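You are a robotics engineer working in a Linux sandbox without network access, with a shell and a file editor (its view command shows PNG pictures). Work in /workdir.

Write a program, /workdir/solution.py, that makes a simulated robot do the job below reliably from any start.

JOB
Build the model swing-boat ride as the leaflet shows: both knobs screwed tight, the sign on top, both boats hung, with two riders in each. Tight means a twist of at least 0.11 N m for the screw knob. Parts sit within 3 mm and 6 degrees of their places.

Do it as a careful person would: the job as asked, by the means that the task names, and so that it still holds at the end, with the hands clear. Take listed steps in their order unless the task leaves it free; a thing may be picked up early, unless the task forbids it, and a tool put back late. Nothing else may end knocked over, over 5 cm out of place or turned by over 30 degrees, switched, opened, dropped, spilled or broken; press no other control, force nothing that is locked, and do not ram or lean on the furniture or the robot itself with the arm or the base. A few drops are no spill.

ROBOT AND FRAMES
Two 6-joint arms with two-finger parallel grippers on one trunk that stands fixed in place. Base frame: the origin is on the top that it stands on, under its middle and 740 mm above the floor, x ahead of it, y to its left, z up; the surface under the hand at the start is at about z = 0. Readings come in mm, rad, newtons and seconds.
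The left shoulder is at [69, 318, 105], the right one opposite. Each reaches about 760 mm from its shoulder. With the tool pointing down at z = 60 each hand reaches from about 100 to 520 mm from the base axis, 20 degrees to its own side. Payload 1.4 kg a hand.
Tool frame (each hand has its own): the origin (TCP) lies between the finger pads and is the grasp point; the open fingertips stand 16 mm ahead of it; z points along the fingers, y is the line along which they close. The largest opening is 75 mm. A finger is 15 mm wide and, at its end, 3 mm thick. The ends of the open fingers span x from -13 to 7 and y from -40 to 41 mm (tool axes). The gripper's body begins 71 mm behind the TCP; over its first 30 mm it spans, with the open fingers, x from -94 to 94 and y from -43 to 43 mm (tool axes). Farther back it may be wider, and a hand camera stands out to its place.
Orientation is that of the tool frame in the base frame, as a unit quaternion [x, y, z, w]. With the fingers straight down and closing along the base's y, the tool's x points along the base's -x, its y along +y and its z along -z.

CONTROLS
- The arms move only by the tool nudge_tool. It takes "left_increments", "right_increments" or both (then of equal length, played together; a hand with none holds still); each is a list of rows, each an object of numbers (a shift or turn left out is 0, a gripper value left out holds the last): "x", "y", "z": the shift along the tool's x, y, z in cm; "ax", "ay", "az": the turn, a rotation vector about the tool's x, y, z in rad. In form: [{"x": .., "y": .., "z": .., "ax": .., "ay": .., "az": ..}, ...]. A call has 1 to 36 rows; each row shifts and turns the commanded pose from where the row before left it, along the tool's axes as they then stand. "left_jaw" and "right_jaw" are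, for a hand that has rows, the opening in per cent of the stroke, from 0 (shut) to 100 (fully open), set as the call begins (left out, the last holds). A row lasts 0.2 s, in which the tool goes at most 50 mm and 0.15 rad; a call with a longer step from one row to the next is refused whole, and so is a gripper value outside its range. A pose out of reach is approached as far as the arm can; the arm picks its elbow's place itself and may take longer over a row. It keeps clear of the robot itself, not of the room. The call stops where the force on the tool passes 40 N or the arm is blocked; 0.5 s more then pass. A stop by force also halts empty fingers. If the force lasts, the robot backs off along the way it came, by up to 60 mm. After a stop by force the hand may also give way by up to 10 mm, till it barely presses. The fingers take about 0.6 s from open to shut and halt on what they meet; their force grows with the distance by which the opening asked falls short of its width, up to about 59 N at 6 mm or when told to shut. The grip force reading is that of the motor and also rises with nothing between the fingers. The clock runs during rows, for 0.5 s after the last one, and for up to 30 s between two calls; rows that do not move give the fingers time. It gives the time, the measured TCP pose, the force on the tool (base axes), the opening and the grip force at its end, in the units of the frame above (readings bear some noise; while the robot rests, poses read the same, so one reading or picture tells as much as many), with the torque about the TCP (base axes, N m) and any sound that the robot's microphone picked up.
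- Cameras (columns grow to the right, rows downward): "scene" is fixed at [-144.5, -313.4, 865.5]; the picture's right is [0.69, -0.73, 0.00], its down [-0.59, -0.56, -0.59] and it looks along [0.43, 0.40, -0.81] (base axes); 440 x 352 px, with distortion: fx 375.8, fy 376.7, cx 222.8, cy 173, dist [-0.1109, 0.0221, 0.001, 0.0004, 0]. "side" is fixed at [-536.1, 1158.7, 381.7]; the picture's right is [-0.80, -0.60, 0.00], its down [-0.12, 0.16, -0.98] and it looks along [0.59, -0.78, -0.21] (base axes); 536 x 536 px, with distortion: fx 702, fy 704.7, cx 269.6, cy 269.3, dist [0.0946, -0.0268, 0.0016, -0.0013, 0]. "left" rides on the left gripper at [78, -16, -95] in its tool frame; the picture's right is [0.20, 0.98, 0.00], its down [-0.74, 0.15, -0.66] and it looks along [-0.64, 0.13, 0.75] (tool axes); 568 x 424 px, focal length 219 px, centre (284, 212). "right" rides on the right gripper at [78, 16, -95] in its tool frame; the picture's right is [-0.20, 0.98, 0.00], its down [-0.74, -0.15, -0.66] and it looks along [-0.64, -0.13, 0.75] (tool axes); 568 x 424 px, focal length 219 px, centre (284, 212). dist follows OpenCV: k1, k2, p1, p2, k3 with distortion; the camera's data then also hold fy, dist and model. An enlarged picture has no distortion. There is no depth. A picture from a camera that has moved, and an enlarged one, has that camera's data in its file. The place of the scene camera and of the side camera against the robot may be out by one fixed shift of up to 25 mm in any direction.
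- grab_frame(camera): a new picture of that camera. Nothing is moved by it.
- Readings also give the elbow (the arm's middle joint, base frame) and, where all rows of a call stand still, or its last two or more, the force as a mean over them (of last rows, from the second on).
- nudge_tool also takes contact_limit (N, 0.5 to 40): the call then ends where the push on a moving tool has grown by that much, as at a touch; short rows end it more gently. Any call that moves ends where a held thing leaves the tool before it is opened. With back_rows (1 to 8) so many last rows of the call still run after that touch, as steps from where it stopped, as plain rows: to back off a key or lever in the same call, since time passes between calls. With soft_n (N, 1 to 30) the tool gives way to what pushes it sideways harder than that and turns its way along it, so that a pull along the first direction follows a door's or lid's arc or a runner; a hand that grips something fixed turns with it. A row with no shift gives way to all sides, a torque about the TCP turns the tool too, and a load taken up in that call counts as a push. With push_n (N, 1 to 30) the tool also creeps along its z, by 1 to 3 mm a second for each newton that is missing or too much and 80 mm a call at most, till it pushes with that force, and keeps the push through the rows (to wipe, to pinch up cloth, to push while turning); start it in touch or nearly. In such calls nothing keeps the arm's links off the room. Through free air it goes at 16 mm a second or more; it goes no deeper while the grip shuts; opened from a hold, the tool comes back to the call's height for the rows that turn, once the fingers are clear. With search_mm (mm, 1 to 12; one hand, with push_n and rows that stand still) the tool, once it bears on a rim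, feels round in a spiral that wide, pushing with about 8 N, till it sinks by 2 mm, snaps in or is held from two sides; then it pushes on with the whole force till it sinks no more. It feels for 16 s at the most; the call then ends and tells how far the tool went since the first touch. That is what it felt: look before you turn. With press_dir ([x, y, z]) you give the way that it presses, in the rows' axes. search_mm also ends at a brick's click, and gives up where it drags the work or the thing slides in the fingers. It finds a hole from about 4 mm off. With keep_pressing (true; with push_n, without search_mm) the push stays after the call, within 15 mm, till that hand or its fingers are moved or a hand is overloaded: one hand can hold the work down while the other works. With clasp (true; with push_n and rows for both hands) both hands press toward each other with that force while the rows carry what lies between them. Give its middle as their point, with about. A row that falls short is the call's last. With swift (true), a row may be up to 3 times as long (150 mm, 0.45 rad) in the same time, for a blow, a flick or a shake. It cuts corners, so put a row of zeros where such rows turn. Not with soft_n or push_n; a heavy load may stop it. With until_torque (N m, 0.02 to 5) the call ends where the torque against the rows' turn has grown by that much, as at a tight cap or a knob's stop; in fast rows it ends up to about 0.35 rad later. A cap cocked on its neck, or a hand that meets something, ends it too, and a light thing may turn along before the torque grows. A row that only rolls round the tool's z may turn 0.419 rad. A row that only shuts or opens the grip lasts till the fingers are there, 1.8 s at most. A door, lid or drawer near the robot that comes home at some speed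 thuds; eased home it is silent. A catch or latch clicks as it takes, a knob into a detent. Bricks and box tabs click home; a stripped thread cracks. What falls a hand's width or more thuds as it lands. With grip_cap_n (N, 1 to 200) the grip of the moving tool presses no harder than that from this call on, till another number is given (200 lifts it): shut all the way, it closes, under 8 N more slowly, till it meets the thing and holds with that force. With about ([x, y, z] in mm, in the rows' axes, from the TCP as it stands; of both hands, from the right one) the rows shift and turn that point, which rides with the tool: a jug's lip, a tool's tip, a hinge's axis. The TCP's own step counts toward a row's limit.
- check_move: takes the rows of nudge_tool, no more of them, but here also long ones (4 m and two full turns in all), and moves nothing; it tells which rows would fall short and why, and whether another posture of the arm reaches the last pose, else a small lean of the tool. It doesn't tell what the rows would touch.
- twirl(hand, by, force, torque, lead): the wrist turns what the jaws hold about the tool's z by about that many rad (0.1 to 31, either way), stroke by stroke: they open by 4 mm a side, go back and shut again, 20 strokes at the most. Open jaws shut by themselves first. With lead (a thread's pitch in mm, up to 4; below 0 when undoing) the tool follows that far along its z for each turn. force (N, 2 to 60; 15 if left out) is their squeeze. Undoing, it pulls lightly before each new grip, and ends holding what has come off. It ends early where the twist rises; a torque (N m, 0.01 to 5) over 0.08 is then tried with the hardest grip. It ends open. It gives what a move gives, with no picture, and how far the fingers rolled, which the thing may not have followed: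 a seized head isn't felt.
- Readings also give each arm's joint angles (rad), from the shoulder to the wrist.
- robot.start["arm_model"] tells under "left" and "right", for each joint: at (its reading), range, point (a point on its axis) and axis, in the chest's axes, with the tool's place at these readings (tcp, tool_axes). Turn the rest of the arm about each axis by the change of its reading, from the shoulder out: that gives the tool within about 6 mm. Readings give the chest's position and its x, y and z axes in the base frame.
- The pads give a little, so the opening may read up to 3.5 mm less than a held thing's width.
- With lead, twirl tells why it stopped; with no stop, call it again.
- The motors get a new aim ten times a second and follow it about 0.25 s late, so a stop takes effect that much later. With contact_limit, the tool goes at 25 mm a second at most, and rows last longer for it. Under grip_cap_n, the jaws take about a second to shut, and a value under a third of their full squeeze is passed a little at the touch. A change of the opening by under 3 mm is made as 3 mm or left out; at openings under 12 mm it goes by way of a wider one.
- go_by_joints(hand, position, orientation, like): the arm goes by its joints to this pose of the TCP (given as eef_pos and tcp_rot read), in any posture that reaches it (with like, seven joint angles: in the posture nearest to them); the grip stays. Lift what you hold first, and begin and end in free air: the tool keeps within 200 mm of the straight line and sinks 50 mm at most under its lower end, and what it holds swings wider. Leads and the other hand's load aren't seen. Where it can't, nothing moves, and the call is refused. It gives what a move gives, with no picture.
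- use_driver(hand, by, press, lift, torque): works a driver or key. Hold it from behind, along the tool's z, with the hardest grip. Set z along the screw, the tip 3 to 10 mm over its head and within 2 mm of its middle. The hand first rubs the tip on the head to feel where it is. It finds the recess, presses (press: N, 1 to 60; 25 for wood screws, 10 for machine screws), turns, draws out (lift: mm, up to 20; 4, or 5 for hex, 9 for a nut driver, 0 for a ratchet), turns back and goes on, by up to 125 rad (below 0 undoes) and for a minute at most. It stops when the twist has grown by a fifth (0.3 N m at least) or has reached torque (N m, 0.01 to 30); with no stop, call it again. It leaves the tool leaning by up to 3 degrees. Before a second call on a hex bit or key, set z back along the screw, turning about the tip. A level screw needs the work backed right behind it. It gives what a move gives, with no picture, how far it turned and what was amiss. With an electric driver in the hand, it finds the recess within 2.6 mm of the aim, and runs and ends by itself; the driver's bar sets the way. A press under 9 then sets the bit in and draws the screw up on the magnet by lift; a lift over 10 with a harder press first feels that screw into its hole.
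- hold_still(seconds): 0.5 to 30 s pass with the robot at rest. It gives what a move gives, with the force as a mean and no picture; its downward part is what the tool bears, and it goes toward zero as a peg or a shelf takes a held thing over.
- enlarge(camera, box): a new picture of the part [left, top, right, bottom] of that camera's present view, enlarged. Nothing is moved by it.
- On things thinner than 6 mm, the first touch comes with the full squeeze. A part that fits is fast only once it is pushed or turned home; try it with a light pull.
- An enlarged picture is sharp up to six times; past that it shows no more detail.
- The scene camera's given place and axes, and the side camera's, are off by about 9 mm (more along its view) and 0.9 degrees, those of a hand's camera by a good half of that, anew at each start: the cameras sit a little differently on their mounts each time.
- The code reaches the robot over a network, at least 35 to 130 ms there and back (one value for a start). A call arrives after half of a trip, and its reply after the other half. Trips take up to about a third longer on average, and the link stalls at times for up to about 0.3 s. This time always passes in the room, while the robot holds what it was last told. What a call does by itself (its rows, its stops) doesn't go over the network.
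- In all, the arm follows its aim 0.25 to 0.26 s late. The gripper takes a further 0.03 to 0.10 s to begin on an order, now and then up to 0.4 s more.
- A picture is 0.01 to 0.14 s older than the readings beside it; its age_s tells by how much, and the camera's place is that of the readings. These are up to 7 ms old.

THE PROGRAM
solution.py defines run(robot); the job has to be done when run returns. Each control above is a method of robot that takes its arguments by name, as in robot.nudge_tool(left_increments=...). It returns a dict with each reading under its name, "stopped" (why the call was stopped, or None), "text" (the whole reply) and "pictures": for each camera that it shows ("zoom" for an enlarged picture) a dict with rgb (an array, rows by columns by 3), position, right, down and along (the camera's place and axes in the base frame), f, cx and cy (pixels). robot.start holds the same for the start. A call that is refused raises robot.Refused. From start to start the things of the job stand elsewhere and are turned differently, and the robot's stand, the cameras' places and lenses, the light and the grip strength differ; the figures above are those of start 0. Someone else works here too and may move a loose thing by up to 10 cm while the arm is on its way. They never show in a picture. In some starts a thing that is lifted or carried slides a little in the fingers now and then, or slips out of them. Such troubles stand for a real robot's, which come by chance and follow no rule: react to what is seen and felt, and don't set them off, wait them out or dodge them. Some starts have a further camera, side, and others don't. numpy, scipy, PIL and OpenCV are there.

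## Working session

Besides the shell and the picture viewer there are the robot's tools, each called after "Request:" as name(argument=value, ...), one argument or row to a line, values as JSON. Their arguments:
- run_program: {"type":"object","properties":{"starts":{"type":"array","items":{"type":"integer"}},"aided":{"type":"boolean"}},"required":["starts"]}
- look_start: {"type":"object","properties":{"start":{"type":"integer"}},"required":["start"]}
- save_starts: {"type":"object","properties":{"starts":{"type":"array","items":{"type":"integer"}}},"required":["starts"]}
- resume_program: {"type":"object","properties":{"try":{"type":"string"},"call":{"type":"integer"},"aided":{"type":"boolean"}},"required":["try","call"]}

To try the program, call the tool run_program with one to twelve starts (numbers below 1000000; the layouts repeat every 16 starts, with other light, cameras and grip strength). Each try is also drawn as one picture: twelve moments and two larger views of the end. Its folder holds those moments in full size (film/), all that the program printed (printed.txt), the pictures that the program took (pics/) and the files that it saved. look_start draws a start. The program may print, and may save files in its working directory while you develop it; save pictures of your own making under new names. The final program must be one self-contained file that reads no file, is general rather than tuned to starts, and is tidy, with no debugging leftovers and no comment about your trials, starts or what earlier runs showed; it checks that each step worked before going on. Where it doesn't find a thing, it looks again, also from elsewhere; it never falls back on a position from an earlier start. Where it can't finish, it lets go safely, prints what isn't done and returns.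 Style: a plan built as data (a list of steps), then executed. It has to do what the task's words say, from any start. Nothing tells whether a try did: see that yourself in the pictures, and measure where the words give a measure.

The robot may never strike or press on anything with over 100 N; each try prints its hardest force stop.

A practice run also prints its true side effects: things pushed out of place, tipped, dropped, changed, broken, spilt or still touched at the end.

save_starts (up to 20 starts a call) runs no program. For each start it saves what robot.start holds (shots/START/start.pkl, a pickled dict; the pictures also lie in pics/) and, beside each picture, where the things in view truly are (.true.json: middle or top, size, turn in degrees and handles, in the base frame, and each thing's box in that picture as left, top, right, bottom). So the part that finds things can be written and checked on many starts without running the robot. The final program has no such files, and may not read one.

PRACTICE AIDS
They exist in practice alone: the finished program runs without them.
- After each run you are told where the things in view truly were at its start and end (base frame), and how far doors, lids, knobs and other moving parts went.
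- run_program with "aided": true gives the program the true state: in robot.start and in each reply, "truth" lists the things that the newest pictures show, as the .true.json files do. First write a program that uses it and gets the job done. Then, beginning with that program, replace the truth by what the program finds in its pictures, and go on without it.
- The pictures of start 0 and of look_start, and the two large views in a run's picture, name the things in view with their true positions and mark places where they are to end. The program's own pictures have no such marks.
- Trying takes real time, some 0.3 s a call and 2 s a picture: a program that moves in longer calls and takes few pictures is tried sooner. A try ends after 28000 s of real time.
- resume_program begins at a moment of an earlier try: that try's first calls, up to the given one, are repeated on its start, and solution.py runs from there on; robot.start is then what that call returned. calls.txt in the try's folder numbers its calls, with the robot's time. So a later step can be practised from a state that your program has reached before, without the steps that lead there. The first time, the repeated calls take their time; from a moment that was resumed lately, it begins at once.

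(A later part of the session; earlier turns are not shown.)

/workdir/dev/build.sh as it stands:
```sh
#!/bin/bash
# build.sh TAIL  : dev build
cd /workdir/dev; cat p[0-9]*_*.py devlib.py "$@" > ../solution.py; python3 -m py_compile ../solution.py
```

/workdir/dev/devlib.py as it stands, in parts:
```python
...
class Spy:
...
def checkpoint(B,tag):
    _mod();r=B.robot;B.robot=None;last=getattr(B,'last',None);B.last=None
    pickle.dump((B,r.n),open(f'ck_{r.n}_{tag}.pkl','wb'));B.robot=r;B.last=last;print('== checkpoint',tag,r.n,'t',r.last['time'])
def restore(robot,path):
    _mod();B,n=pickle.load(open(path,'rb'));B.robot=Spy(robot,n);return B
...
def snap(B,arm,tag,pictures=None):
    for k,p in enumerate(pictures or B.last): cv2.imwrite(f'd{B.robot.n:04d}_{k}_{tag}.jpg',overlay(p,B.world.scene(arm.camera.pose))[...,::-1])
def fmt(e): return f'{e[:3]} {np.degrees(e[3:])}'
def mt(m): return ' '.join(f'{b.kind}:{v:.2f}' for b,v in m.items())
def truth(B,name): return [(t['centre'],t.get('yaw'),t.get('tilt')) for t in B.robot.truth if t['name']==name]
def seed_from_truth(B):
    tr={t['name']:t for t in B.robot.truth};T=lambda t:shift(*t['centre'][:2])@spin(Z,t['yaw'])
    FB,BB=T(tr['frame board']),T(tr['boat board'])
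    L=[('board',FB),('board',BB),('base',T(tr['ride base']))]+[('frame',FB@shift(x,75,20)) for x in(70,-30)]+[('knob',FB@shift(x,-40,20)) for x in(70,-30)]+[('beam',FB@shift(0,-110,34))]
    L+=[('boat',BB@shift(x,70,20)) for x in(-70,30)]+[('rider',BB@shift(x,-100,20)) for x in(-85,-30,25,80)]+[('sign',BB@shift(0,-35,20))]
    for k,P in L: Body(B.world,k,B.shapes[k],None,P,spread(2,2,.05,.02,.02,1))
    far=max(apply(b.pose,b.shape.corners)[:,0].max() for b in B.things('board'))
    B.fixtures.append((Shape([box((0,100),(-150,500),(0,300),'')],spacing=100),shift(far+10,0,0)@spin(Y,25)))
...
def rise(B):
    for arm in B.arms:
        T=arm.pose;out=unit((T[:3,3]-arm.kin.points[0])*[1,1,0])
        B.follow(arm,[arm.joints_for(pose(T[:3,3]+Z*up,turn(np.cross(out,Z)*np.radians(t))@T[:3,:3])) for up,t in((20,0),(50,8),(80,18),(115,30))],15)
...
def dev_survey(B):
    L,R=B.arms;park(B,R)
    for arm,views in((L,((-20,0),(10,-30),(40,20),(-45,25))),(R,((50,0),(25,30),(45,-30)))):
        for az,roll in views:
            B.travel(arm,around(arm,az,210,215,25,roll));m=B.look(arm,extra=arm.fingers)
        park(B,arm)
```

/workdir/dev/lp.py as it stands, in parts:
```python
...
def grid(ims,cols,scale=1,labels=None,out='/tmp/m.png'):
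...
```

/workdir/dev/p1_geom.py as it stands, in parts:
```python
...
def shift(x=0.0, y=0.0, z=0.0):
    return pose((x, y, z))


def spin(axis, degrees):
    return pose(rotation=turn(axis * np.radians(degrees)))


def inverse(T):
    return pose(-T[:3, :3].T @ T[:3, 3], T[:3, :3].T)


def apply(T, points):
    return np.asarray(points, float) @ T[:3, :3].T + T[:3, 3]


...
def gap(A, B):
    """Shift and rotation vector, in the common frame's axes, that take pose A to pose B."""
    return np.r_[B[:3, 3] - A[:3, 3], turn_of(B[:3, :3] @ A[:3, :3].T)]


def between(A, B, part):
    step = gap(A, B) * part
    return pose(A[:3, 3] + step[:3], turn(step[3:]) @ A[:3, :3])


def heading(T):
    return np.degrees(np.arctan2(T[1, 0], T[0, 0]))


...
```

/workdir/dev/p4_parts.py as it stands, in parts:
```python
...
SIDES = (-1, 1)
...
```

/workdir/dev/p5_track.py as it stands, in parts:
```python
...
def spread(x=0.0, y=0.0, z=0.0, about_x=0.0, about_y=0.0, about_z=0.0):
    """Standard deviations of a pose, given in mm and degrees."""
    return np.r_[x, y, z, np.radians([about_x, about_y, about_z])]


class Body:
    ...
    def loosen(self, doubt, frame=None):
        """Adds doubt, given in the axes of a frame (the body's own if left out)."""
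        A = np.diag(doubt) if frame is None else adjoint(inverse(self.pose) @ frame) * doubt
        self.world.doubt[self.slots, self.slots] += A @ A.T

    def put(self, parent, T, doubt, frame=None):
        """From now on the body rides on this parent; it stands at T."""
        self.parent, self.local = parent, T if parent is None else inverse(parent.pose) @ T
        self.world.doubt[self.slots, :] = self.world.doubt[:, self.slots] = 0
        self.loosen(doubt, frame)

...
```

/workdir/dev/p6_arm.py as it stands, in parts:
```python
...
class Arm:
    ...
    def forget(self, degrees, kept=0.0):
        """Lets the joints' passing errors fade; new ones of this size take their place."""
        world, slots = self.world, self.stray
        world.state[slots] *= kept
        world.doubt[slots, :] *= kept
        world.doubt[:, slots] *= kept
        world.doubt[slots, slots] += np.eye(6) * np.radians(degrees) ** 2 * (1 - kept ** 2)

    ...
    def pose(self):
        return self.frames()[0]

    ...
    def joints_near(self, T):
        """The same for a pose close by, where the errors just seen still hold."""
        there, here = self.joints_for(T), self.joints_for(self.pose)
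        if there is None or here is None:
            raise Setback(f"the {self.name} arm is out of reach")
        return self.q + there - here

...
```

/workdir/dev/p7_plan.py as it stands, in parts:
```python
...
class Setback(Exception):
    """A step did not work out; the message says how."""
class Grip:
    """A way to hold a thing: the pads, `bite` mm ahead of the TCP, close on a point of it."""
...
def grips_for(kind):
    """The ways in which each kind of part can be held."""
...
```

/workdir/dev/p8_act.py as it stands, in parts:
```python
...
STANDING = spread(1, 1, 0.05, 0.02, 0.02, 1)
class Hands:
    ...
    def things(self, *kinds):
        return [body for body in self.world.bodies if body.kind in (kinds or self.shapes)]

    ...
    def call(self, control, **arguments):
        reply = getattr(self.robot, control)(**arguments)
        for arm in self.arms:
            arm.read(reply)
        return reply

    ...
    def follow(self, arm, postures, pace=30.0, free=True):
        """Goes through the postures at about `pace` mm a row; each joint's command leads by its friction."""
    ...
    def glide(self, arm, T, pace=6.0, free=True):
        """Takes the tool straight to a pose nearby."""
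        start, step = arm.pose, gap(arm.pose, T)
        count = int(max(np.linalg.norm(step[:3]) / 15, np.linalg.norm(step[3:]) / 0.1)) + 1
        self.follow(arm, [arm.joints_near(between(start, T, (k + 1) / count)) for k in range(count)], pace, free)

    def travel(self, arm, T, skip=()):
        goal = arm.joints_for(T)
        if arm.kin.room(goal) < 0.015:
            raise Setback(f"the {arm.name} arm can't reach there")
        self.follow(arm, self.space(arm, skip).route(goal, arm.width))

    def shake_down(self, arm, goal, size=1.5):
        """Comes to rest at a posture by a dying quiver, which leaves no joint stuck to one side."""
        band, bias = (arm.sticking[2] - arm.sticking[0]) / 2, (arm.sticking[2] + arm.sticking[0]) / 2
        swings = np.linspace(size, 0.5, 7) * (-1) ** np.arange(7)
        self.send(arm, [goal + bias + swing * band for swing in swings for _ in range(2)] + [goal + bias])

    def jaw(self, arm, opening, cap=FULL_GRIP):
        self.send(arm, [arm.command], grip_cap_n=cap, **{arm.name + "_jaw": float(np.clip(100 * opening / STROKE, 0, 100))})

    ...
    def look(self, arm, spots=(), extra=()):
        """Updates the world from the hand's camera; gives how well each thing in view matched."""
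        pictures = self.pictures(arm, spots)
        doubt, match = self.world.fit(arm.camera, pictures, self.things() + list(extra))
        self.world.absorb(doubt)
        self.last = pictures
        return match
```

```bash
cd /workdir/dev; cat p7_plan.py p8_act.py
```

```text
# ---------------------------------------------------------------- planning

MAST = np.linspace((0, 0, 0), (-90, 15, 300), 8), 45.0


class Setback(Exception):
    """A step did not work out; the message says how."""


class Grip:
    """A way to hold a thing: the pads, `bite` mm ahead of the TCP, close on a point of it."""

    def __init__(self, point, azimuth, tilt, bite, width, opening, merit=0.0):
        self.point, self.azimuth, self.tilt = np.array(point, float), azimuth, tilt
        self.width, self.opening, self.merit = width, opening, merit
        self.pose = tool_pose(point, azimuth, tilt) @ shift(z=-bite)


class Space:
    """The free room round one arm, with everything else standing as it does now."""

    def __init__(self, arm, other, fixtures, skip=()):
        self.arm = arm
        bodies = [body for body in arm.world.bodies if body.shape and body not in skip and not body.rides_on(arm)]
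        self.obstacles = [(body.shape, body.pose) for body in bodies] + fixtures
        self.middles = np.array([apply(T, shape.middle) for shape, T in self.obstacles])
        self.radii = np.array([shape.radius for shape, _ in self.obstacles])
        centres, radii = other.balls(other.q) if other else (np.zeros((0, 3)), [])
        self.robot = np.vstack([centres, MAST[0]]), np.r_[radii, np.full(len(MAST[0]), MAST[1])]
        self.load = arm.held and arm.held not in skip and (arm.held.shape, arm.held.local)

    def hand_room(self, T, width, cap):
        arm = self.arm
        moving = [(finger.shape, shift(y=side * width / 2)) for finger, side in zip(arm.fingers, SIDES)]
        moving += [(arm.palm.shape, np.eye(4)), (arm.camera.shape, arm.camera.local)] + ([self.load] if self.load else [])
        for shape, local in moving:
            A = T @ local
            gaps = np.linalg.norm(self.middles - apply(A, shape.middle), axis=1) - self.radii - shape.radius
            for k in np.flatnonzero(gaps < cap):
                cap = apart(*self.obstacles[k], shape, A, cap)
                if cap <= 0:
                    return cap
        return cap

    def arm_room(self, q):
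        """Distance of the arm from the robot's other parts and of its links from the things."""
        centres, radii = self.arm.balls(q)
        between_balls = lambda a, ra, b, rb: (np.linalg.norm(a[:, None] - b, axis=2) - ra[:, None] - rb).min()
        room = min(between_balls(centres[2:], radii[2:], *self.robot),
                   between_balls(centres[-4:], radii[-4:], centres[:7], radii[:7]), 30)
        links = centres[3:-4]
        for k in np.flatnonzero(np.linalg.norm(self.middles[:, None] - links, axis=2).min(1) < self.radii + 50):
            shape, T = self.obstacles[k]
            room = min(room, shape.distance(apply(inverse(T), links), 70) - 40)
        return room

    def room(self, q, width, cap):
        if self.arm.kin.room(q) < 0.015:
            return -1.0
        cap = min(cap, self.arm_room(q))
        return cap if cap <= 0 else self.hand_room(self.arm.chain(q)[0], width, cap)

    def passable(self, a, b, width, margin):
        """Whether the straight way between two postures keeps the margin."""
        length = abs(b - a) @ self.arm.levers(a)
        done = 0.0
        while done < length:
            room = self.room(a + (b - a) * done / length, width, margin + 20)
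            if room < margin:
                return False
            done += max(5.0, 1.5 * (room - margin / 2))
        return True

    def route(self, goal, width):
        """Postures that lead from the present one to the goal; two trees grow toward each other."""
        start, kin = self.arm.q, self.arm.kin
        ends = min(self.room(q, width, 25) for q in (start, goal))
        random = np.random.default_rng(0)
        for margin in (min(14.0, 0.8 * ends), min(7.0, 0.6 * ends)):
            trees = [[start]], [[goal]]
            if self.passable(start, goal, width, margin):
                return [goal]
            for trial in range(250):
                own, other = trees[trial % 2], trees[1 - trial % 2]
                path = own[random.integers(len(own))]
                T = self.arm.chain(path[-1])[0]
                step = random.normal([0, 0, 60], [45, 45, 40]) * random.uniform(0.4, 1.6)
                q = self.arm.joints_for(pose(step) @ T @ spin(Y, -random.uniform(-10, 25)))
                if q is None:
                    continue
                q = np.clip(q, kin.low + 0.06, kin.high - 0.06)
                if self.room(q, width, margin + 1) < margin or not self.passable(path[-1], q, width, margin):
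                    continue
                own.append(path + [q])
                for meeting in sorted(other, key=lambda p: -self.arm.chain(p[-1])[0][2, 3])[:2]:
                    if self.passable(q, meeting[-1], width, margin):
                        whole = own[-1] + meeting[::-1]
                        return self.shortened(whole[::-1] if trial % 2 else whole, width, margin)[1:]
        raise Setback(f"the {self.arm.name} arm finds no free way")

    def shortened(self, path, width, margin):
        for skip in range(len(path) - 2, 0, -1):
            if self.passable(path[skip - 1], path[skip + 1], width, margin):
                del path[skip]
        return path

    def merit(self, poses, widths, least):
        """How good a series of tool poses is by its room, or None where one can't be taken."""
        postures = [self.arm.joints_for(T) for T in poses]
        joint_room = min(self.arm.kin.room(q) for q in postures)
        if joint_room < 0.05:
            return None
        room = 8.0
        for q, width in zip(postures, widths):
            room = self.room(q, width, room)
            if room < least:
                return None
        stretch = max(0.0, 0.9 - min(q[2] for q in postures))
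        return np.log(room) + np.log(min(joint_room, 0.22)) / 2 - stretch


def grips_for(kind):
    """The ways in which each kind of part can be held."""
    all_round = range(0, 360, 10)
    if kind == "frame":
        return [Grip((0, 0, 122), a, t, 3, 12, 36, -abs(t) / 50) for a in (90, 270) for t in range(-30, 51, 5)]
    if kind == "beam":
        return [Grip((0, 0, 0), a, t, 8, 18, 40, -abs(t) / 80) for a in (0, 180) for t in range(-35, 51, 5)]
    if kind == "knob":
        return [Grip((0, 0, 15), a, t, 8, 26, 46, -abs(t - 10) / 60) for a in all_round for t in range(-30, 51, 10)]
    if kind == "sign":
        return ([Grip((0, 0, 20), a, t, 4, 6, 30, -abs(t) / 80) for a in (0, 180) for t in range(-35, 56, 5)]
                + [Grip((0, 0, 16), a, t, 5, 68, STROKE, -0.7 - abs(t) / 80) for a in (90, 270) for t in range(-35, 56, 5)])
    if kind == "boat":
        return [Grip((0, 0, 128), a, t, 10, 7.6, 17, -abs(t) / 80) for a in (90, 270) for t in range(-35, 61, 5)]
    return [Grip((0, 0, 14), a, t, 11, 18, 27, -abs(t) / 200) for a in all_round for t in range(-35, 76, 5)]


# ---------------------------------------------------------------- moving and looking

FULL_GRIP = 200
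STANDING = spread(1, 1, 0.05, 0.02, 0.02, 1)


class Hands:
    """The robot's controls, wrapped so that every reply and picture goes into the world's state."""

    def __init__(self, robot):
        self.robot, self.world, self.shapes = robot, World(), kit_shapes()
        self.arms = [Arm(self.world, name, robot.start) for name in ("left", "right")]
        self.fixtures = [(Shape([box((-400, 900), (-1100, 1100), (-50, 0), "")], spacing=300), np.eye(4))]

    def things(self, *kinds):
        return [body for body in self.world.bodies if body.kind in (kinds or self.shapes)]

    def other(self, arm):
        return self.arms[arm is self.arms[0]]

    def space(self, arm, skip=()):
        return Space(arm, self.other(arm), self.fixtures, skip)

    def call(self, control, **arguments):
        reply = getattr(self.robot, control)(**arguments)
        for arm in self.arms:
            arm.read(reply)
        return reply

    def send(self, arm, commands, **options):
        """Leads the arm's command through these joint angles, a row each."""
        for first in range(0, len(commands), 36):
            reply = self.call("nudge_tool", **{arm.name + "_increments": arm.rows(commands[first:first + 36])}, **options)
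            if reply["stopped"] or any("out of reach" in key for key in reply):
                arm.command = arm.q
                raise Setback(f"the {arm.name} arm stopped: {reply['stopped'] or 'out of reach'}")

    def follow(self, arm, postures, pace=30.0, free=True):
        """Goes through the postures at about `pace` mm a row; each joint's command leads by its friction."""
        commands, here, way = [], arm.q, np.zeros(6, int)
        for q in postures:
            step = q - here
            far = max(np.linalg.norm(arm.kin.jacobian(p)[:3] @ step) for p in (here, q, (here + q) / 2))
            angle = max(np.linalg.norm(arm.kin.jacobian(p)[3:] @ step) for p in (here, q, (here + q) / 2))
            count = int(max(far, 300 * angle) / pace) + 1
            way = np.where(abs(step) > 0.0006, np.sign(step), 0).astype(int)
            commands += list(np.linspace(here, q, count + 1)[1:] + arm.sticking[way + 1, range(6)])
            here = q
        self.send(arm, commands)
        lag = arm.command - arm.q
        if free and abs(lag).max() > 0.035:
            arm.command = arm.q + arm.sticking[way + 1, range(6)]
        elif free:
            moved = np.flatnonzero(abs(step) > 0.02)
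            arm.sticking[way[moved] + 1, moved] += 0.2 * (lag[moved] - arm.sticking[way[moved] + 1, moved])

    def glide(self, arm, T, pace=6.0, free=True):
        """Takes the tool straight to a pose nearby."""
        start, step = arm.pose, gap(arm.pose, T)
        count = int(max(np.linalg.norm(step[:3]) / 15, np.linalg.norm(step[3:]) / 0.1)) + 1
        self.follow(arm, [arm.joints_near(between(start, T, (k + 1) / count)) for k in range(count)], pace, free)

    def travel(self, arm, T, skip=()):
        goal = arm.joints_for(T)
        if arm.kin.room(goal) < 0.015:
            raise Setback(f"the {arm.name} arm can't reach there")
        self.follow(arm, self.space(arm, skip).route(goal, arm.width))

    def shake_down(self, arm, goal, size=1.5):
        """Comes to rest at a posture by a dying quiver, which leaves no joint stuck to one side."""
        band, bias = (arm.sticking[2] - arm.sticking[0]) / 2, (arm.sticking[2] + arm.sticking[0]) / 2
        swings = np.linspace(size, 0.5, 7) * (-1) ** np.arange(7)
        self.send(arm, [goal + bias + swing * band for swing in swings for _ in range(2)] + [goal + bias])

    def jaw(self, arm, opening, cap=FULL_GRIP):
        self.send(arm, [arm.command], grip_cap_n=cap, **{arm.name + "_jaw": float(np.clip(100 * opening / STROKE, 0, 100))})

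    def pictures(self, arm, spots):
        """A picture of the hand's camera, and an enlarged one round each spot (a point and a radius)."""
        whole = Picture(self.robot.grab_frame(camera=arm.name)["pictures"][arm.name])
        pictures = [whole]
        for point, radius in spots:
            seen = apply(inverse(arm.camera.pose), point)
            half = whole.size / whole.size[1] * np.clip(radius * whole.f / max(seen[2], 40), 36, 150)
            middle = np.clip(whole.project(seen), half, whole.size - half)
            frame = np.r_[middle - half, middle + half].round().astype(int).tolist()
            pictures.append(Picture(self.robot.enlarge(camera=arm.name, box=frame)["pictures"]["zoom"]))
        return pictures

    def look(self, arm, spots=(), extra=()):
        """Updates the world from the hand's camera; gives how well each thing in view matched."""
        pictures = self.pictures(arm, spots)
        doubt, match = self.world.fit(arm.camera, pictures, self.things() + list(extra))
        self.world.absorb(doubt)
        self.last = pictures
        return match
```

```bash
cd /workdir/dev; cat devlib.py x1.py off.py lp.py
```

```text
# ================= dev
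import pickle,sys,types,os,time
np.set_printoptions(precision=2,suppress=True,linewidth=200)
NAMES={'ride base':('base',0),'a-frame':('frame',20),'cross beam':('beam',34),'swing boat':('boat',20),'rider doll':('rider',20),'ride sign':('sign',20),'screw knob':('knob',20),'frame board':('board',0),'boat board':('board',0)}
class Spy:
    Refused=None
    def __init__(s,r,n=0): s.r=r;s.n=n;s.start=r.start;s.Refused=r.Refused;s.truth=r.start.get('truth');s.last=r.start
    def __getattr__(s,k):
        f=getattr(s.r,k)
        def g(**kw):
            s.n+=1;r=f(**kw)
            if r.get('truth'): s.truth=r['truth']
            if 'time' in r: s.last=r
            for key in r:
                if 'sound' in key or 'reach' in key or 'heard' in key: print('   #',s.n,key,r[key])
            if r.get('stopped'): print('   #',s.n,'STOPPED',r['stopped'])
            return r
        return g
def _mod():
    m=sys.modules.get(__name__) or types.ModuleType(__name__)
    for k,v in list(globals().items()):
        if isinstance(v,type) and v.__module__==__name__: setattr(m,k,v)
    sys.modules[__name__]=m
def checkpoint(B,tag):
    _mod();r=B.robot;B.robot=None;last=getattr(B,'last',None);B.last=None
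    pickle.dump((B,r.n),open(f'ck_{r.n}_{tag}.pkl','wb'));B.robot=r;B.last=last;print('== checkpoint',tag,r.n,'t',r.last['time'])
def restore(robot,path):
    _mod();B,n=pickle.load(open(path,'rb'));B.robot=Spy(robot,n);return B
def overlay(pic,scene,scale=1):
    im=(pic.rgb*255).astype(np.uint8).copy()
    for sh,T in scene:
        P=apply(T,sh.points[outline(pic,sh,T,scene,300)[0]])
        for q in pic.project(P): cv2.circle(im,tuple((q*16).round().clip(-1e6,1e6).astype(int).tolist()),10,(0,255,255) if sh.solids[0].colour!='green' else (255,0,255),-1,cv2.LINE_AA,4)
    return im
def snap(B,arm,tag,pictures=None):
    for k,p in enumerate(pictures or B.last): cv2.imwrite(f'd{B.robot.n:04d}_{k}_{tag}.jpg',overlay(p,B.world.scene(arm.camera.pose))[...,::-1])
def fmt(e): return f'{e[:3]} {np.degrees(e[3:])}'
def mt(m): return ' '.join(f'{b.kind}:{v:.2f}' for b,v in m.items())
def truth(B,name): return [(t['centre'],t.get('yaw'),t.get('tilt')) for t in B.robot.truth if t['name']==name]
def seed_from_truth(B):
    tr={t['name']:t for t in B.robot.truth};T=lambda t:shift(*t['centre'][:2])@spin(Z,t['yaw'])
    FB,BB=T(tr['frame board']),T(tr['boat board'])
    L=[('board',FB),('board',BB),('base',T(tr['ride base']))]+[('frame',FB@shift(x,75,20)) for x in(70,-30)]+[('knob',FB@shift(x,-40,20)) for x in(70,-30)]+[('beam',FB@shift(0,-110,34))]
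    L+=[('boat',BB@shift(x,70,20)) for x in(-70,30)]+[('rider',BB@shift(x,-100,20)) for x in(-85,-30,25,80)]+[('sign',BB@shift(0,-35,20))]
    for k,P in L: Body(B.world,k,B.shapes[k],None,P,spread(2,2,.05,.02,.02,1))
    far=max(apply(b.pose,b.shape.corners)[:,0].max() for b in B.things('board'))
    B.fixtures.append((Shape([box((0,100),(-150,500),(0,300),'')],spacing=100),shift(far+10,0,0)@spin(Y,25)))
def around(arm,az,r,z,tilt,roll=0): return tool_pose(arm.kin.points[0]*[1,1,0]+[r*np.cos(np.radians(az)),r*np.sin(np.radians(az)),z],az+roll,tilt)
def rise(B):
    for arm in B.arms:
        T=arm.pose;out=unit((T[:3,3]-arm.kin.points[0])*[1,1,0])
        B.follow(arm,[arm.joints_for(pose(T[:3,3]+Z*up,turn(np.cross(out,Z)*np.radians(t))@T[:3,:3])) for up,t in((20,0),(50,8),(80,18),(115,30))],15)
def park(B,arm):
    B.travel(arm,around(arm,75 if arm.name=='left' else -45,230,250,30))
def dev_survey(B):
    L,R=B.arms;park(B,R)
    for arm,views in((L,((-20,0),(10,-30),(40,20),(-45,25))),(R,((50,0),(25,30),(45,-30)))):
        for az,roll in views:
            B.travel(arm,around(arm,az,210,215,25,roll));m=B.look(arm,extra=arm.fingers)
        park(B,arm)
def run(robot):
    B=Hands(Spy(robot));seed_from_truth(B);rise(B);dev_survey(B);checkpoint(B,'survey')
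    L=B.arms[0];base=B.things('base')[0]
    g=Grip((115.7,0,17),90,0,11,18.6,29);T=base.pose@g.pose
    B.jaw(L,g.opening);B.travel(L,shift(z=30)@T);m=B.look(L,[(T[:3,3],45)]);print(mt(m));snap(B,L,'hover')
    T=base.pose@g.pose;B.glide(L,shift(z=8)@T);print(fmt(gap(L.pose,shift(z=8)@T)));m=B.look(L,[(T[:3,3],35)]);snap(B,L,'low')
    T=base.pose@g.pose;B.glide(L,T);print(fmt(gap(L.pose,T)));m=B.look(L,[(T[:3,3],35)]);snap(B,L,'in');print(fmt(gap(L.pose,base.pose@g.pose)))
    B.jaw(L,0);print(L.width,L.grip_force)
    P0=base.pose;T0=L.pose;rel=inverse(P0)@T0
    B.follow(L,[L.joints_near(P0@spin(Z,a)@shift(z=1)@rel) for a in range(5,56,5)],10,False)
    base.put(None,P0@spin(Z,55),spread(8,8,.5,.3,.3,5));L.forget(.5);m=B.look(L);print(mt(m),fmt(gap(P0@spin(Z,55),base.pose)),L.force);snap(B,L,'turned')
    B.jaw(L,27);B.glide(L,shift(z=40)@L.pose);L.forget(.1);base.loosen(spread(2,2,0,0,0,2));m=B.look(L);print(mt(m),base.pose[:3,3],heading(base.pose),truth(B,'ride base'))
    park(B,L)
import sys,pickle,time,json,glob;sys.path.insert(0,'/workdir/dev');import lp
for f in('p0_head','p1_geom','p2_vision','p3_kin','p4_parts','p5_track','p6_arm','p7_plan'): exec(compile(open(f'/workdir/dev/{f}.py').read(),f,'exec'))
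from scipy.optimize import least_squares
np.set_printoptions(precision=2,suppress=True,linewidth=200)
def camT(p): return pose(p['position'],Rotation.from_matrix(np.c_[p['right'],p['down'],p['along']]).as_matrix())
def rT(r,h): return pose(r[h+'_eef_pos'],Rotation.from_quat(r[h+'_tcp_rot']).as_matrix())
def overlay(pic,scene,scale=1):
    im=cv2.resize((pic.rgb*255).astype(np.uint8),None,fx=scale,fy=scale,interpolation=cv2.INTER_CUBIC)
    for sh,T in scene:
        if sh.solids[0].colour=='steel':
            P=apply(T,sh.points);P=P[P[:,2]>15]
        else: P=apply(T,sh.points[outline(pic,sh,T,scene,600)[0]])
        for q in (pic.project(P)+.5)*scale-.5: cv2.circle(im,tuple((q*16).round().clip(-1e6,1e6).astype(int).tolist()),12,(0,255,255) if sh.solids[0].colour!='green' else (255,0,255),-1,cv2.LINE_AA,4)
    return im
NAMES={'ride base':('base',0),'a-frame':('frame',20),'cross beam':('beam',34),'swing boat':('boat',20),'rider doll':('rider',20),'ride sign':('sign',20),'screw knob':('knob',20),'frame board':('board',0),'boat board':('board',0)}
import sys,pickle,glob
import numpy as np
from PIL import Image, ImageDraw
def load(run):
    return pickle.load(open(glob.glob(f'/workdir/runs/{run}*/log.pkl')[0],'rb'))
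def pics(run):
    out=[]
    for i,(n,kw,r) in enumerate(load(run)):
        if n in('grab_frame','enlarge'):
            for c,p in r['pictures'].items(): out.append((kw['camera'],p,r))
    return out
def grid(ims,cols,scale=1,labels=None,out='/tmp/m.png'):
    ims=[Image.fromarray(np.ascontiguousarray(i)) for i in ims]
    ims=[i.resize((int(i.width*scale),int(i.height*scale)),Image.LANCZOS) for i in ims]
    w=max(i.width for i in ims);h=max(i.height for i in ims)
    W=Image.new('RGB',(w*cols,h*((len(ims)+cols-1)//cols)))
    for k,i in enumerate(ims):
        W.paste(i,((k%cols)*w,(k//cols)*h))
        if labels is not None: ImageDraw.Draw(W).text(((k%cols)*w+3,(k//cols)*h+3),str(labels[k]),fill=(255,0,255))
    W.save(out)
if __name__=='__main__':
    P=pics(sys.argv[1]); idx=[int(a) for a in sys.argv[4:]]
    print(len(P))
    grid([P[i][1]['rgb'] for i in idx],int(sys.argv[2]),float(sys.argv[3]),idx)
```

View /workdir/start0/pics/000_scene.png

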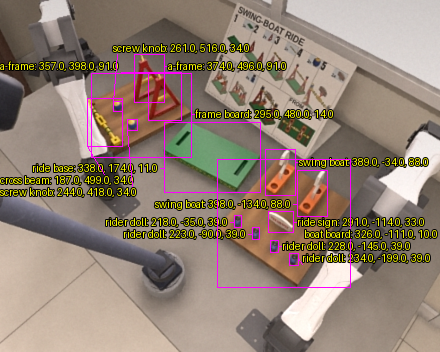

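```bash
cd /workdir; ls; ls runs runs/010_start1; cat dev/f1.py dev/f2.py; cat shots/0/pics/000_scene.true.json 2>/dev/null | head -c 3000; ls shots/0 shots/0/pics
```

```text
__pycache__
dev
pics
runs
shots
solution.py
start0
runs:
002_start6
003_start14
004_start1
005_start1
006_start1
007_start1
007_start2
007_start8
008_start1
008_start12
008_start8
009_start1
010_start1

runs/010_start1:
calls.txt
ck_19_survey.pkl
d0023_0_hover.jpg
d0023_1_hover.jpg
d0026_0_low.jpg
d0026_1_low.jpg
d0029_0_in.jpg
d0029_1_in.jpg
d0032_0_turned.jpg
film
film.png
pics
printed.txt
solution.py
exec(open('/workdir/dev/off.py').read())
S=kit_shapes()
def setup(n):
    st=pickle.load(open(f'/workdir/shots/{n}/start.pkl','rb'));W=World();arms={h:Arm(W,h,st) for h in('left','right')};th={}
    tr={}
    for f in glob.glob(f'/workdir/shots/{n}/pics/*.true.json'):
        for t in json.load(open(f))['things']: tr[(t['name'],tuple(t['centre']))]=t
    B={t['name']:shift(*t['centre'][:2],0)@spin(Z,t['yaw']) for t in tr.values()}
    FB,BB=B['frame board'],B['boat board']
    L=[('board',FB),('board',BB),('base',B['ride base'])]+[('frame',FB@shift(x,75,20)) for x in(-30,70)]+[('knob',FB@shift(x,-40,20)) for x in(-30,70)]+[('beam',FB@shift(0,-110,34))]
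    L+=[('boat',BB@shift(x,70,20)) for x in(-70,30)]+[('rider',BB@shift(x,-100,20)) for x in(-85,-30,25,80)]+[('sign',BB@shift(0,-35,20))]
    for k,T in L: th.setdefault(k,[]).append(Body(W,k,S[k],None,T,spread()))
    for h,s in(('left',1),('right',-1)):
        arms[h].q=arms[h].kin.solve(tool_pose((60,s*620,260),s*90,40))
    far=max(apply(b.pose,b.shape.corners)[:,0].max() for b in th['board'])
    fix=[(Shape([box((-400,800),(-1000,1000),(-50,0),'')],spacing=200),np.eye(4)),(Shape([box((0,100),(-150,500),(0,300),'')],spacing=100),shift(far+10,0,0)@spin(Y,25))]
    return W,arms,th,fix
def best(W,arms,fix,thing,goals,turns,lift):
    out={}
    for h,a in arms.items():
        sp=Space(a,arms['left' if h=='right' else 'right'],fix,[thing]);pk={};pl={}
        for g in grips_for(thing.kind):
            T=thing.pose@g.pose;m=sp.merit([T,shift(z=lift)@T],[g.opening]*2,1)
            if m is not None: pk[g.azimuth,g.tilt,g.width]=m+g.merit
            Ts=[G@g.pose for G in goals];m=sp.merit(Ts,[g.opening]+[g.width]*(len(Ts)-1),1)
            if m is not None: pl[g.azimuth,g.tilt,g.width]=m
        c=[(m+pl[k2],k,k2[0]) for k,m in pk.items() for t in turns for k2 in[((k[0]+t)%360,)+k[1:]] if k2 in pl]
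        out[h]=(max(c) if c else None,len(pk),len(pl),max([(v,k) for k,v in pl.items()]) if pl else None)
    return out
def show(o): return ' '.join(h[0].upper()+(f"{v[0][0]:.1f}/a{v[0][1][0]}>{v[0][2]}t{v[0][1][1]}"+('w' if v[0][1][2]==68 else '') if v[0] else ('-' if v[1] else '')+(f"[pl a{v[3][1][0]}t{v[3][1][1]}]" if v[2] else 'x')) for h,v in o.items())
if __name__=='__main__':
  for n in map(int,sys.argv[1:]):
    W,arms,th,fix=setup(n);B=th['base'][0].pose;print('start',n,B[:2,3],round(heading(B)));t0=time.time()
    def do(thing,goal,ups,turns,lift=35,tag=''):
        o=best(W,arms,fix,thing,[goal]+[goal@shift(*u) for u in ups],turns,lift);thing.local=goal;return f'{tag or thing.kind}: {show(o)}'
    print('  ',*[do(f,B@shift(s*100,0,22),[(0,0,30)],[0,180]) for f,s in zip(th['frame'],(1,-1))],do(th['beam'][0],B@shift(0,0,163),[(0,0,30)],[0,180]),sep=' | ')
    print('  ',*[do(f,B@shift(s*100,0,169),[(0,0,25)],range(0,360,10)) for f,s in zip(th['knob'],(1,-1))],do(th['sign'][0],B@shift(0,0,169),[(0,0,22)],[0]),sep=' | ')
    print('  ',*[do(f,B@shift(s*50,0,53),[(0,0,20),(0,35,20)],[0]) for f,s in zip(th['boat'],(-1,1))],sep=' | ')
    for r,(s,v) in zip(th['rider'],((-1,1),(-1,-1),(1,1),(1,-1))): print('    ',do(r,B@shift(s*50,v*29,53+21.8-6),[(0,0,14)],range(0,360,10),tag='far' if v>0 else 'near'),end=' |')
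    print(round(time.time()-t0))
__name__='x';exec(open('/workdir/dev/f1.py').read())
def place(W,arms,fix,thing,goals):
    sp=Space(arms['left'],None,fix[:1],[thing]);c=[]
    for g in GR[thing.kind]:
        Ts=[G@g.pose for G in goals];m=sp.merit(Ts,[g.opening]+[g.width]*(len(Ts)-1),1)
        if m is not None: c.append((m+g.merit,g.azimuth,g.tilt))
    return '%4.1f/%3d/%3d'%max(c) if c else '     x      '
GR={k:grips_for(k) for k in S if k not in('base','board')}
for r in map(int,sys.argv[1:]):
  for phi in(0,20,35,50,70,90):
    W,arms,th,fix=setup(1)
    for k in th:
        for b in th[k]: b.local=shift(0,-3000,0)
    B=shift(60+r,300,0)@spin(Z,-90+phi);th['base'][0].local=B
    def do(thing,goal,ups):
        o=place(W,arms,fix,thing,[goal]+[goal@shift(*u) for u in ups]);thing.local=goal;return o
    o=[do(f,B@shift(s*100,0,22),[(0,0,25)]) for f,s in zip(th['frame'],(1,-1))]
    o=[do(th['beam'][0],B@shift(0,0,163),[(0,0,28)])]+[do(f,B@shift(s*100,0,169),[(0,0,20)]) for f,s in zip(th['knob'],(1,-1))]+[do(th['sign'][0],B@shift(0,0,169),[(0,0,18)])]
    o+=[do(f,B@shift(s*50,0,53),[(0,0,18),(0,35,18)]) for f,s in zip(th['boat'],(-1,1))]
    o+=[do(d,B@shift(s*50,v*29,53+21.8-6),[(0,0,12)]) for d,(s,v) in zip(th['rider'],((-1,1),(1,1),(-1,-1),(1,-1)))]
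    print(r,'%2d'%phi,*o,sep='|')
{"time_s": 0.0, "things": [{"name": "ride base", "centre": [338.0, 174.0, 11.0], "size": [250.0, 130.0, 22.0], "yaw": -79.0, "tilt": 0, "foot_top_z": [0.0, 22.0], "box": [164, 122, 260, 192]}, {"name": "a-frame", "centre": [374.0, 496.0, 91.0], "size": [12.0, 113.0, 170.0], "yaw": -100.0, "tilt": 0, "foot_top_z": [6.0, 176.0], "box": [134, 54, 164, 102]}, {"name": "a-frame", "centre": [357.0, 398.0, 91.0], "size": [12.0, 113.0, 170.0], "yaw": -100.0, "tilt": 0, "foot_top_z": [6.0, 176.0], "box": [148, 72, 181, 120]}, {"name": "cross beam", "centre": [187.0, 499.0, 34.0], "size": [224.0, 22.0, 16.0], "yaw": -100.0, "tilt": 0, "foot_top_z": [26.0, 42.0], "box": [87, 98, 122, 146]}, {"name": "swing boat", "centre": [389.0, -34.0, 88.0], "size": [30.0, 94.0, 135.0], "yaw": -85.0, "tilt": 0, "foot_top_z": [20.0, 155.0], "box": [265, 149, 295, 195]}, {"name": "swing boat", "centre": [398.0, -134.0, 88.0], "size": [30.0, 94.0, 135.0], "yaw": -85.0, "tilt": 0, "foot_top_z": [20.0, 155.0], "box": [297, 170, 327, 216]}, {"name": "rider doll", "centre": [218.0, -35.0, 39.0], "size": [18.0, 18.0, 39.0], "yaw": -85.0, "tilt": 0, "foot_top_z": [20.0, 59.0], "box": [234, 215, 241, 227]}, {"name": "rider doll", "centre": [223.0, -90.0, 39.0], "size": [18.0, 18.0, 39.0], "yaw": -85.0, "tilt": 0, "foot_top_z": [20.0, 59.0], "box": [252, 227, 259, 239]}, {"name": "rider doll", "centre": [228.0, -145.0, 39.0], "size": [18.0, 18.0, 39.0], "yaw": -85.0, "tilt": 0, "foot_top_z": [20.0, 59.0], "box": [270, 240, 278, 252]}, {"name": "rider doll", "centre": [234.0, -199.0, 39.0], "size": [18.0, 18.0, 39.0], "yaw": -85.0, "tilt": 0, "foot_top_z": [20.0, 59.0], "box": [289, 253, 298, 265]}, {"name": "ride sign", "centre": [291.0, -114.0, 33.0], "size": [68.0, 6.0,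 47.0], "yaw": -85.0, "tilt": 0, "foot_top_z": [9.0, 56.0], "box": [268, 211, 293, 232]}, {"name": "screw knob", "centre": [261.0, 516.0, 34.0], "size": [26.0, 26.0, 28.0], "yaw": -100.0, "tilt": 0, "foot_top_z": [20.0, 48.0], "box": [113, 101, 122, 111]}, {"name": "screw knob", "centre": [244.0, 418.0, 34.0], "size": [26.0, 26.0, 28.0], "yaw": -100.0, "tilt": 0, "foot_top_z": [20.0, 48.0], "box": [127, 119, 137, 130]}, {"name": "frame board", "centre": [295.0, 480.0, 14.0], "size": [240.0, 280.0, 28.0], "yaw": -100.0, "tilt": 0, "foot_top_z": [0.0, 28.0], "box": [91, 73, 191, 157]}, {"name": "boat board", "centre": [326.0, -111.0, 10.0], "size": [240.0, 280.0, 20.0], "yaw": -85.0, "tilt": 0, "foot_top_z": [0.0, 20.0], "box": [217, 159, 350, 287]}]}shots/0:
pics
start.pkl

shots/0/pics:
000_left.json
000_left.png
000_left.true.json
000_right.json
000_right.png
000_right.true.json
000_scene.json
000_scene.png
000_scene.true.json
000_side.json
000_side.png
000_side.true.json
```

```bash
cd /workdir/dev; cat > p9_steps.py <<'EOF'


# ---------------------------------------------------------------- handling the parts

IN_HAND = spread(1.0, 0.3, 1.0, 0.8, 2.0, 0.8)
TURNS = {"frame": (0, 180), "beam": (0, 180), "sign": (0,), "boat": (0,),
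         "knob": range(0, 360, 10), "rider": range(0, 360, 10)}
LIFT = {"frame": 30, "beam": 25, "sign": 30, "boat": 25, "knob": 25, "rider": 35}


class Handler(Hands):
    """Picks things up and lets them go."""

    def options(self, arm, thing, stations, widths):
        """The merit of each grip with which the arm can have the thing at all these poses."""
        space, found = self.space(arm, [thing]), {}
        for grip in grips_for(thing.kind):
            merit = space.merit([T @ grip.pose for T in stations], [getattr(grip, name) for name in widths], 1.0)
            if merit is not None:
                found[grip.azimuth, grip.tilt, grip.width] = merit, grip
        return found

    def choose(self, arm, thing, stations):
        """The best grip for taking the thing to the stations, and the thing's turn there; None if there is none."""
        picks = self.options(arm, thing, [thing.pose, shift(z=LIFT[thing.kind]) @ thing.pose], ["opening"] * 2)
        places = self.options(arm, thing, stations, ["opening"] + ["width"] * (len(stations) - 1))
        pairs = [(merit + grip.merit + places[key][0], grip, turned) for (azimuth, *rest), (merit, grip) in picks.items()
                 for turned in TURNS[thing.kind] for key in [((azimuth + turned) % 360, *rest)] if key in places]
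        return max(pairs, key=lambda pair: pair[0], default=None)

    def reach(self, arm, thing, grip, hover):
        """Brings the open fingers round the thing."""
        self.jaw(arm, grip.opening)
        self.travel(arm, shift(z=hover) @ thing.pose @ grip.pose)
        for height in (hover / 3, 0):
            self.look(arm, [(apply(thing.pose, grip.point), 40)])
            self.glide(arm, shift(z=height) @ thing.pose @ grip.pose)
        self.look(arm, [(apply(thing.pose, grip.point), 35)])

    def pick(self, arm, thing, grip):
        self.reach(arm, thing, grip, LIFT[thing.kind])
        self.jaw(arm, 0)
        if not grip.width - 4 < arm.width < grip.width + 2:
            raise Setback(f"the fingers missed the {thing.kind}")
        off = apply(inverse(arm.pose) @ thing.pose, grip.point)[1]
        thing.put(arm, arm.pose @ shift(y=-off) @ inverse(arm.pose) @ thing.pose, IN_HAND, arm.pose)
        arm.held = thing
        self.glide(arm, shift(z=LIFT[thing.kind]) @ arm.pose, 4)
        thing.loosen(IN_HAND, arm.pose)
        return self.look(arm, [(apply(thing.pose, thing.shape.middle), thing.shape.radius)])
EOF
cat > x2.py <<'EOF'
def move_base(B,goal):
    L=B.arms[0];base=B.things('base')[0];sp=B.space(L,[base]);c=[]
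    for s in SIDES:
      for az in(90,270):
        for t in range(-20,41,10):
            g=Grip((s*115.7,0,17),az,t,11,18.6,29);m=sp.merit([between(base.pose,goal,k/3)@g.pose for k in range(4)],[29]*4,1)
            if m is not None:c.append((m-abs(t)/50,g))
    m,g=max(c,key=lambda x:x[0]);print('base grip',m,g.point,g.azimuth,g.tilt)
    B.reach(L,base,g,30);B.jaw(L,0);P0=base.pose;rel=inverse(P0)@L.pose
    B.follow(L,[L.joints_near(shift(z=1)@between(P0,goal,k/8)@rel) for k in range(1,9)],10,False)
    base.put(None,goal,spread(8,8,.5,.3,.3,5));L.forget(.5);B.look(L)
    B.jaw(L,27);B.glide(L,shift(z=40)@L.pose);L.forget(.1);base.loosen(spread(2,2,0,0,0,2));m=B.look(L);print(mt(m),base.pose[:3,3],heading(base.pose),truth(B,'ride base'))
def run(robot):
    B=Handler(Spy(robot));seed_from_truth(B);rise(B);dev_survey(B);checkpoint(B,'survey')
    L=B.arms[0];base=B.things('base')[0]
    move_base(B,shift(330,170,0)@spin(Z,-60));checkpoint(B,'base')
    fr=B.things('frame')[0];G=base.pose@shift(100,0,22)
    m,g,tn=B.choose(L,fr,[G,shift(z=25)@G]);print(m,g.azimuth,g.tilt,tn)
    m=B.pick(L,fr,g);print(mt(m),L.width,fmt(gap(inverse(g.pose),fr.local)));snap(B,L,'held')
    G=G@spin(Z,tn)
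    B.travel(L,shift(z=30)@G@inverse(fr.local));m=B.look(L,[(G[:3,3],60)]);print(mt(m),fmt(gap(inverse(g.pose),fr.local)));snap(B,L,'hover')
    G=base.pose@shift(100,0,22)@spin(Z,tn)
    B.glide(L,shift(z=19)@G@inverse(fr.local));m=B.look(L,[(G[:3,3],60)]);snap(B,L,'low')
    G=base.pose@shift(100,0,22)@spin(Z,tn);print(mt(m),fmt(gap(G,fr.pose)));checkpoint(B,'low')
    B.robot.enlarge(camera='side',box=[200,200,400,400]);B.robot.enlarge(camera='scene',box=[150,90,270,200])
EOF
./build.sh x2.py
```

```text
(no output)
```

Request:
run_program(
  starts=[0],
  aided=true,
)

```text
start 0: the program ran to its end; ended at 72 s after 57 calls; force stops 0; side effects: ride frame is still touched; picture: runs/011_start0/film.png
truly, at the start (base frame, mm): ride base middle [338.0, 174.0, 11.0], turned -79.0 degrees; a-frame middle [374.0, 496.0, 91.0], turned -100.0 degrees; a-frame middle [357.0, 398.0, 91.0], turned -100.0 degrees; cross beam middle [187.0, 499.0, 34.0], turned -100.0 degrees; swing boat middle [389.0, -34.0, 88.0], turned -85.0 degrees; swing boat middle [398.0, -134.0, 88.0], turned -85.0 degrees; rider doll middle [218.0, -35.0, 39.0], turned -85.0 degrees; rider doll middle [223.0, -90.0, 39.0], turned -85.0 degrees; rider doll middle [228.0, -145.0, 39.0], turned -85.0 degrees; rider doll middle [234.0, -199.0, 39.0], turned -85.0 degrees; ride sign middle [291.0, -114.0, 33.0], turned -85.0 degrees; screw knob middle [261.0, 516.0, 34.0], turned -100.0 degrees; screw knob middle [244.0, 418.0, 34.0], turned -100.0 degrees; frame board middle [295.0, 480.0, 14.0], turned -100.0 degrees; boat board middle [326.0, -111.0, 10.0], turned -85.0 degrees
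truly, at the end (base frame, mm): ride base middle [323.0, 168.0, 11.0], turned -62.0 degrees; a-frame middle [374.0, 496.0, 91.0], turned -100.0 degrees; a-frame middle [372.0, 82.0, 112.0], turned -63.0 degrees; cross beam middle [187.0, 499.0, 34.0], turned -100.0 degrees; swing boat middle [389.0, -34.0, 88.0], turned -85.0 degrees; swing boat middle [398.0, -134.0, 88.0], turned -85.0 degrees; rider doll middle [218.0, -35.0, 39.0], turned -85.0 degrees; rider doll middle [223.0, -90.0, 39.0], turned -85.0 degrees; rider doll middle [228.0, -145.0, 39.0], turned -85.0 degrees; rider doll middle [234.0, -199.0, 39.0], turned -85.0 degrees; ride sign middle [291.0, -114.0, 33.0], turned -85.0 degrees; screw knob middle [261.0, 516.0, 34.0], turned -100.0 degrees; screw knob middle [243.0, 418.0, 34.0], turned -100.0 degrees; boat board middle [326.0, -111.0, 10.0], turned -85.0 degrees; swing-boat ride leaflet middle [614.0, 174.0, 133.0], turned -91.0 degrees; frame board middle [295.0, 480.0, 14.0], turned -100.0 degrees
== checkpoint survey 19 t 37.7
base grip 1.3223776753649479 [-115.7    0.    17. ] 90 0
board:0.98 base:0.94 frame:1.00 knob:0.87 knob:0.86 beam:0.71 [325.61 169.68  -0.57] -62.01193700281522 [([323.0, 168.0, 11.0], -62.0, 0)]
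== checkpoint base 35 t 54.6
1.9168340325324302 90 35 0
board:0.98 board:0.94 base:1.00 frame:0.85 frame:0.75 11.2 [ 1.76  0.46 -3.03] [-0.51  1.41 -0.54]
board:0.99 board:1.00 base:0.99 frame:0.82 frame:0.91 boat:0.84 [ 0.57  0.64 -2.24] [-0.54  0.59 -0.34]
board:0.99 board:0.97 base:0.99 frame:0.78 frame:0.93 boat:0.53 [-0.1   1.65 17.94] [ 0.56 -0.3  -0.18]
== checkpoint low 55 t 71.6
```

```bash
cd /workdir/runs/011_start0; ls . pics | head -80; cat > /workdir/dev/g.py <<'EOF'
import sys,glob,numpy as np;sys.path.insert(0,'/workdir/dev');import lp
from PIL import Image
fs=[f for a in sys.argv[3:] for f in sorted(glob.glob(a))]
ims=[np.array(Image.open(f).convert('RGB')) for f in fs]
lp.grid(ims,int(sys.argv[1]),float(sys.argv[2]),[f.split('/')[-1] for f in fs])
EOF
python3 /workdir/dev/g.py 3 0.9 d*held* d*low* pics/*056* pics/*057*
```

```text
.:
calls.txt
ck_19_survey.pkl
ck_35_base.pkl
ck_55_low.pkl
d0049_0_held.jpg
d0049_1_held.jpg
d0052_0_hover.jpg
d0052_1_hover.jpg
d0055_0_low.jpg
d0055_1_low.jpg
film
film.png
pics
printed.txt
solution.py

pics:
000_left.json
000_left.png
000_right.json
000_right.png
000_scene.json
000_scene.png
000_side.json
000_side.png
007_left.json
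007_left.png
009_left.json
009_left.png
012_left.json
012_left.png
014_left.json
014_left.png
018_right.json
018_right.png
021_right.json
021_right.png
023_right.json
023_right.png
029_left.json
029_left.png
030_zoom.json
030_zoom.png
032_left.json
032_left.png
033_zoom.json
033_zoom.png
035_left.json
035_left.png
036_zoom.json
036_zoom.png
040_left.json
040_left.png
043_left.json
043_left.png
047_left.json
047_left.png
048_zoom.json
048_zoom.png
050_left.json
050_left.png
051_zoom.json
051_zoom.png
053_left.json
053_left.png
054_zoom.json
054_zoom.png
058_left.json
058_left.png
059_zoom.json
059_zoom.png
061_left.json
061_left.png
062_zoom.json
062_zoom.png
065_left.json
065_left.png
066_zoom.json
066_zoom.png
```

View /tmp/m.png

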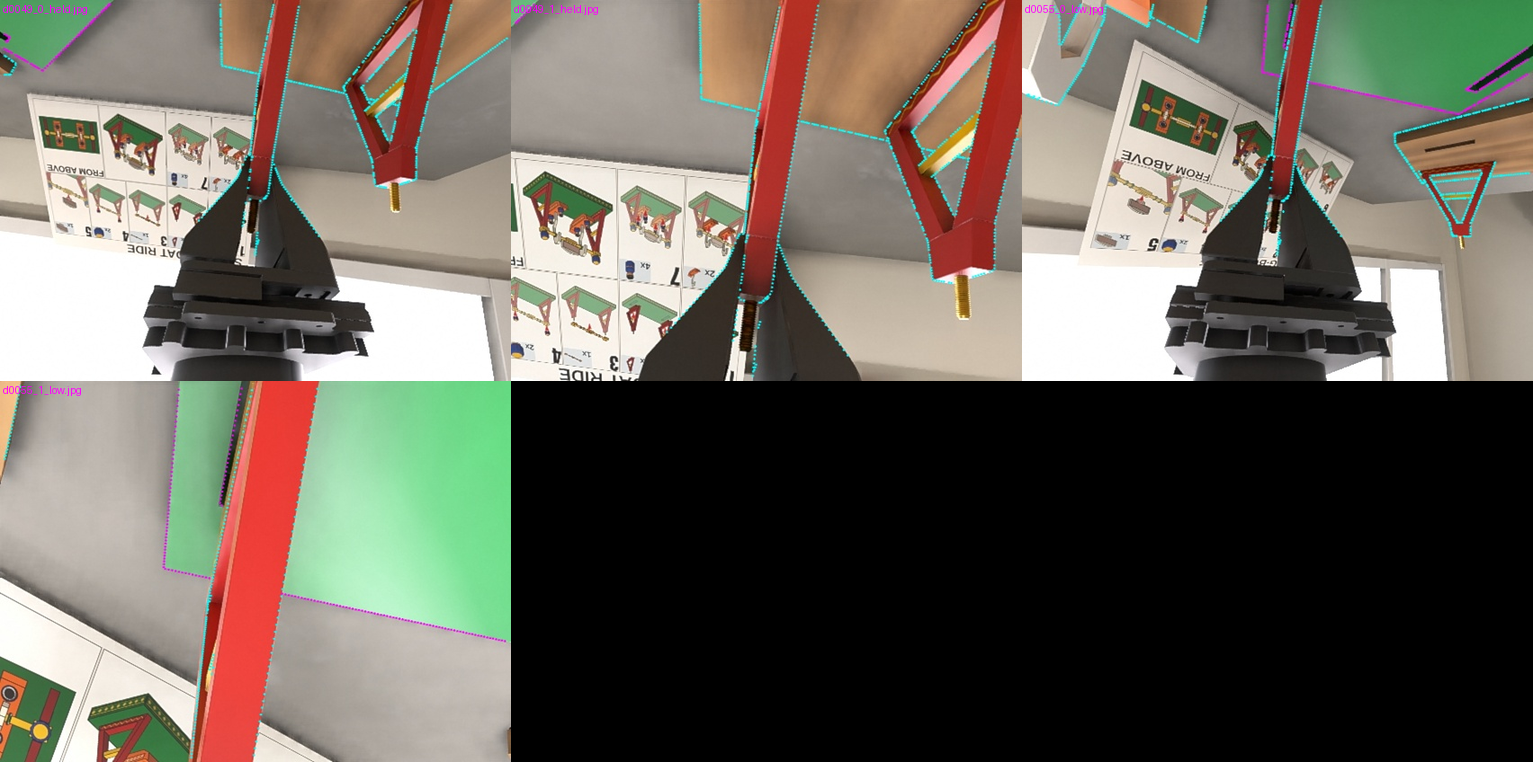

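```bash
cd /workdir/dev; cat > x3.py <<'EOF'
def run(robot):
    B=restore(robot,'/workdir/runs/011_start0/ck_55_low.pkl')
    L=B.arms[0];base=B.things('base')[0];fr=L.held
    goal=lambda:base.pose@shift(100,0,22)
    rel=lambda:fmt(gap(np.eye(4),inverse(goal())@fr.pose))
    def see(tag):
        m=B.look(L,[(goal()[:3,3],60)]);print(tag,rel(),'F',L.force,'lag',np.degrees(L.command-L.q))
    B.shake_down(L,L.joints_near(goal()@shift(1.2,1,16)@inverse(fr.local)));print(rel());see('shaken')
    r=B.call('nudge_tool',left_increments=[{},{}],push_n=8,search_mm=4,press_dir=(L.pose[:3,:3].T@-Z).tolist())
    print(r['text'][:600]);print(rel());L.forget(.4);fr.loosen(IN_HAND,L.pose);base.loosen(STANDING);see('searched');print(truth(B,'a-frame'),truth(B,'ride base'))
EOF
./build.sh x3.py
```

```text
(no output)
```

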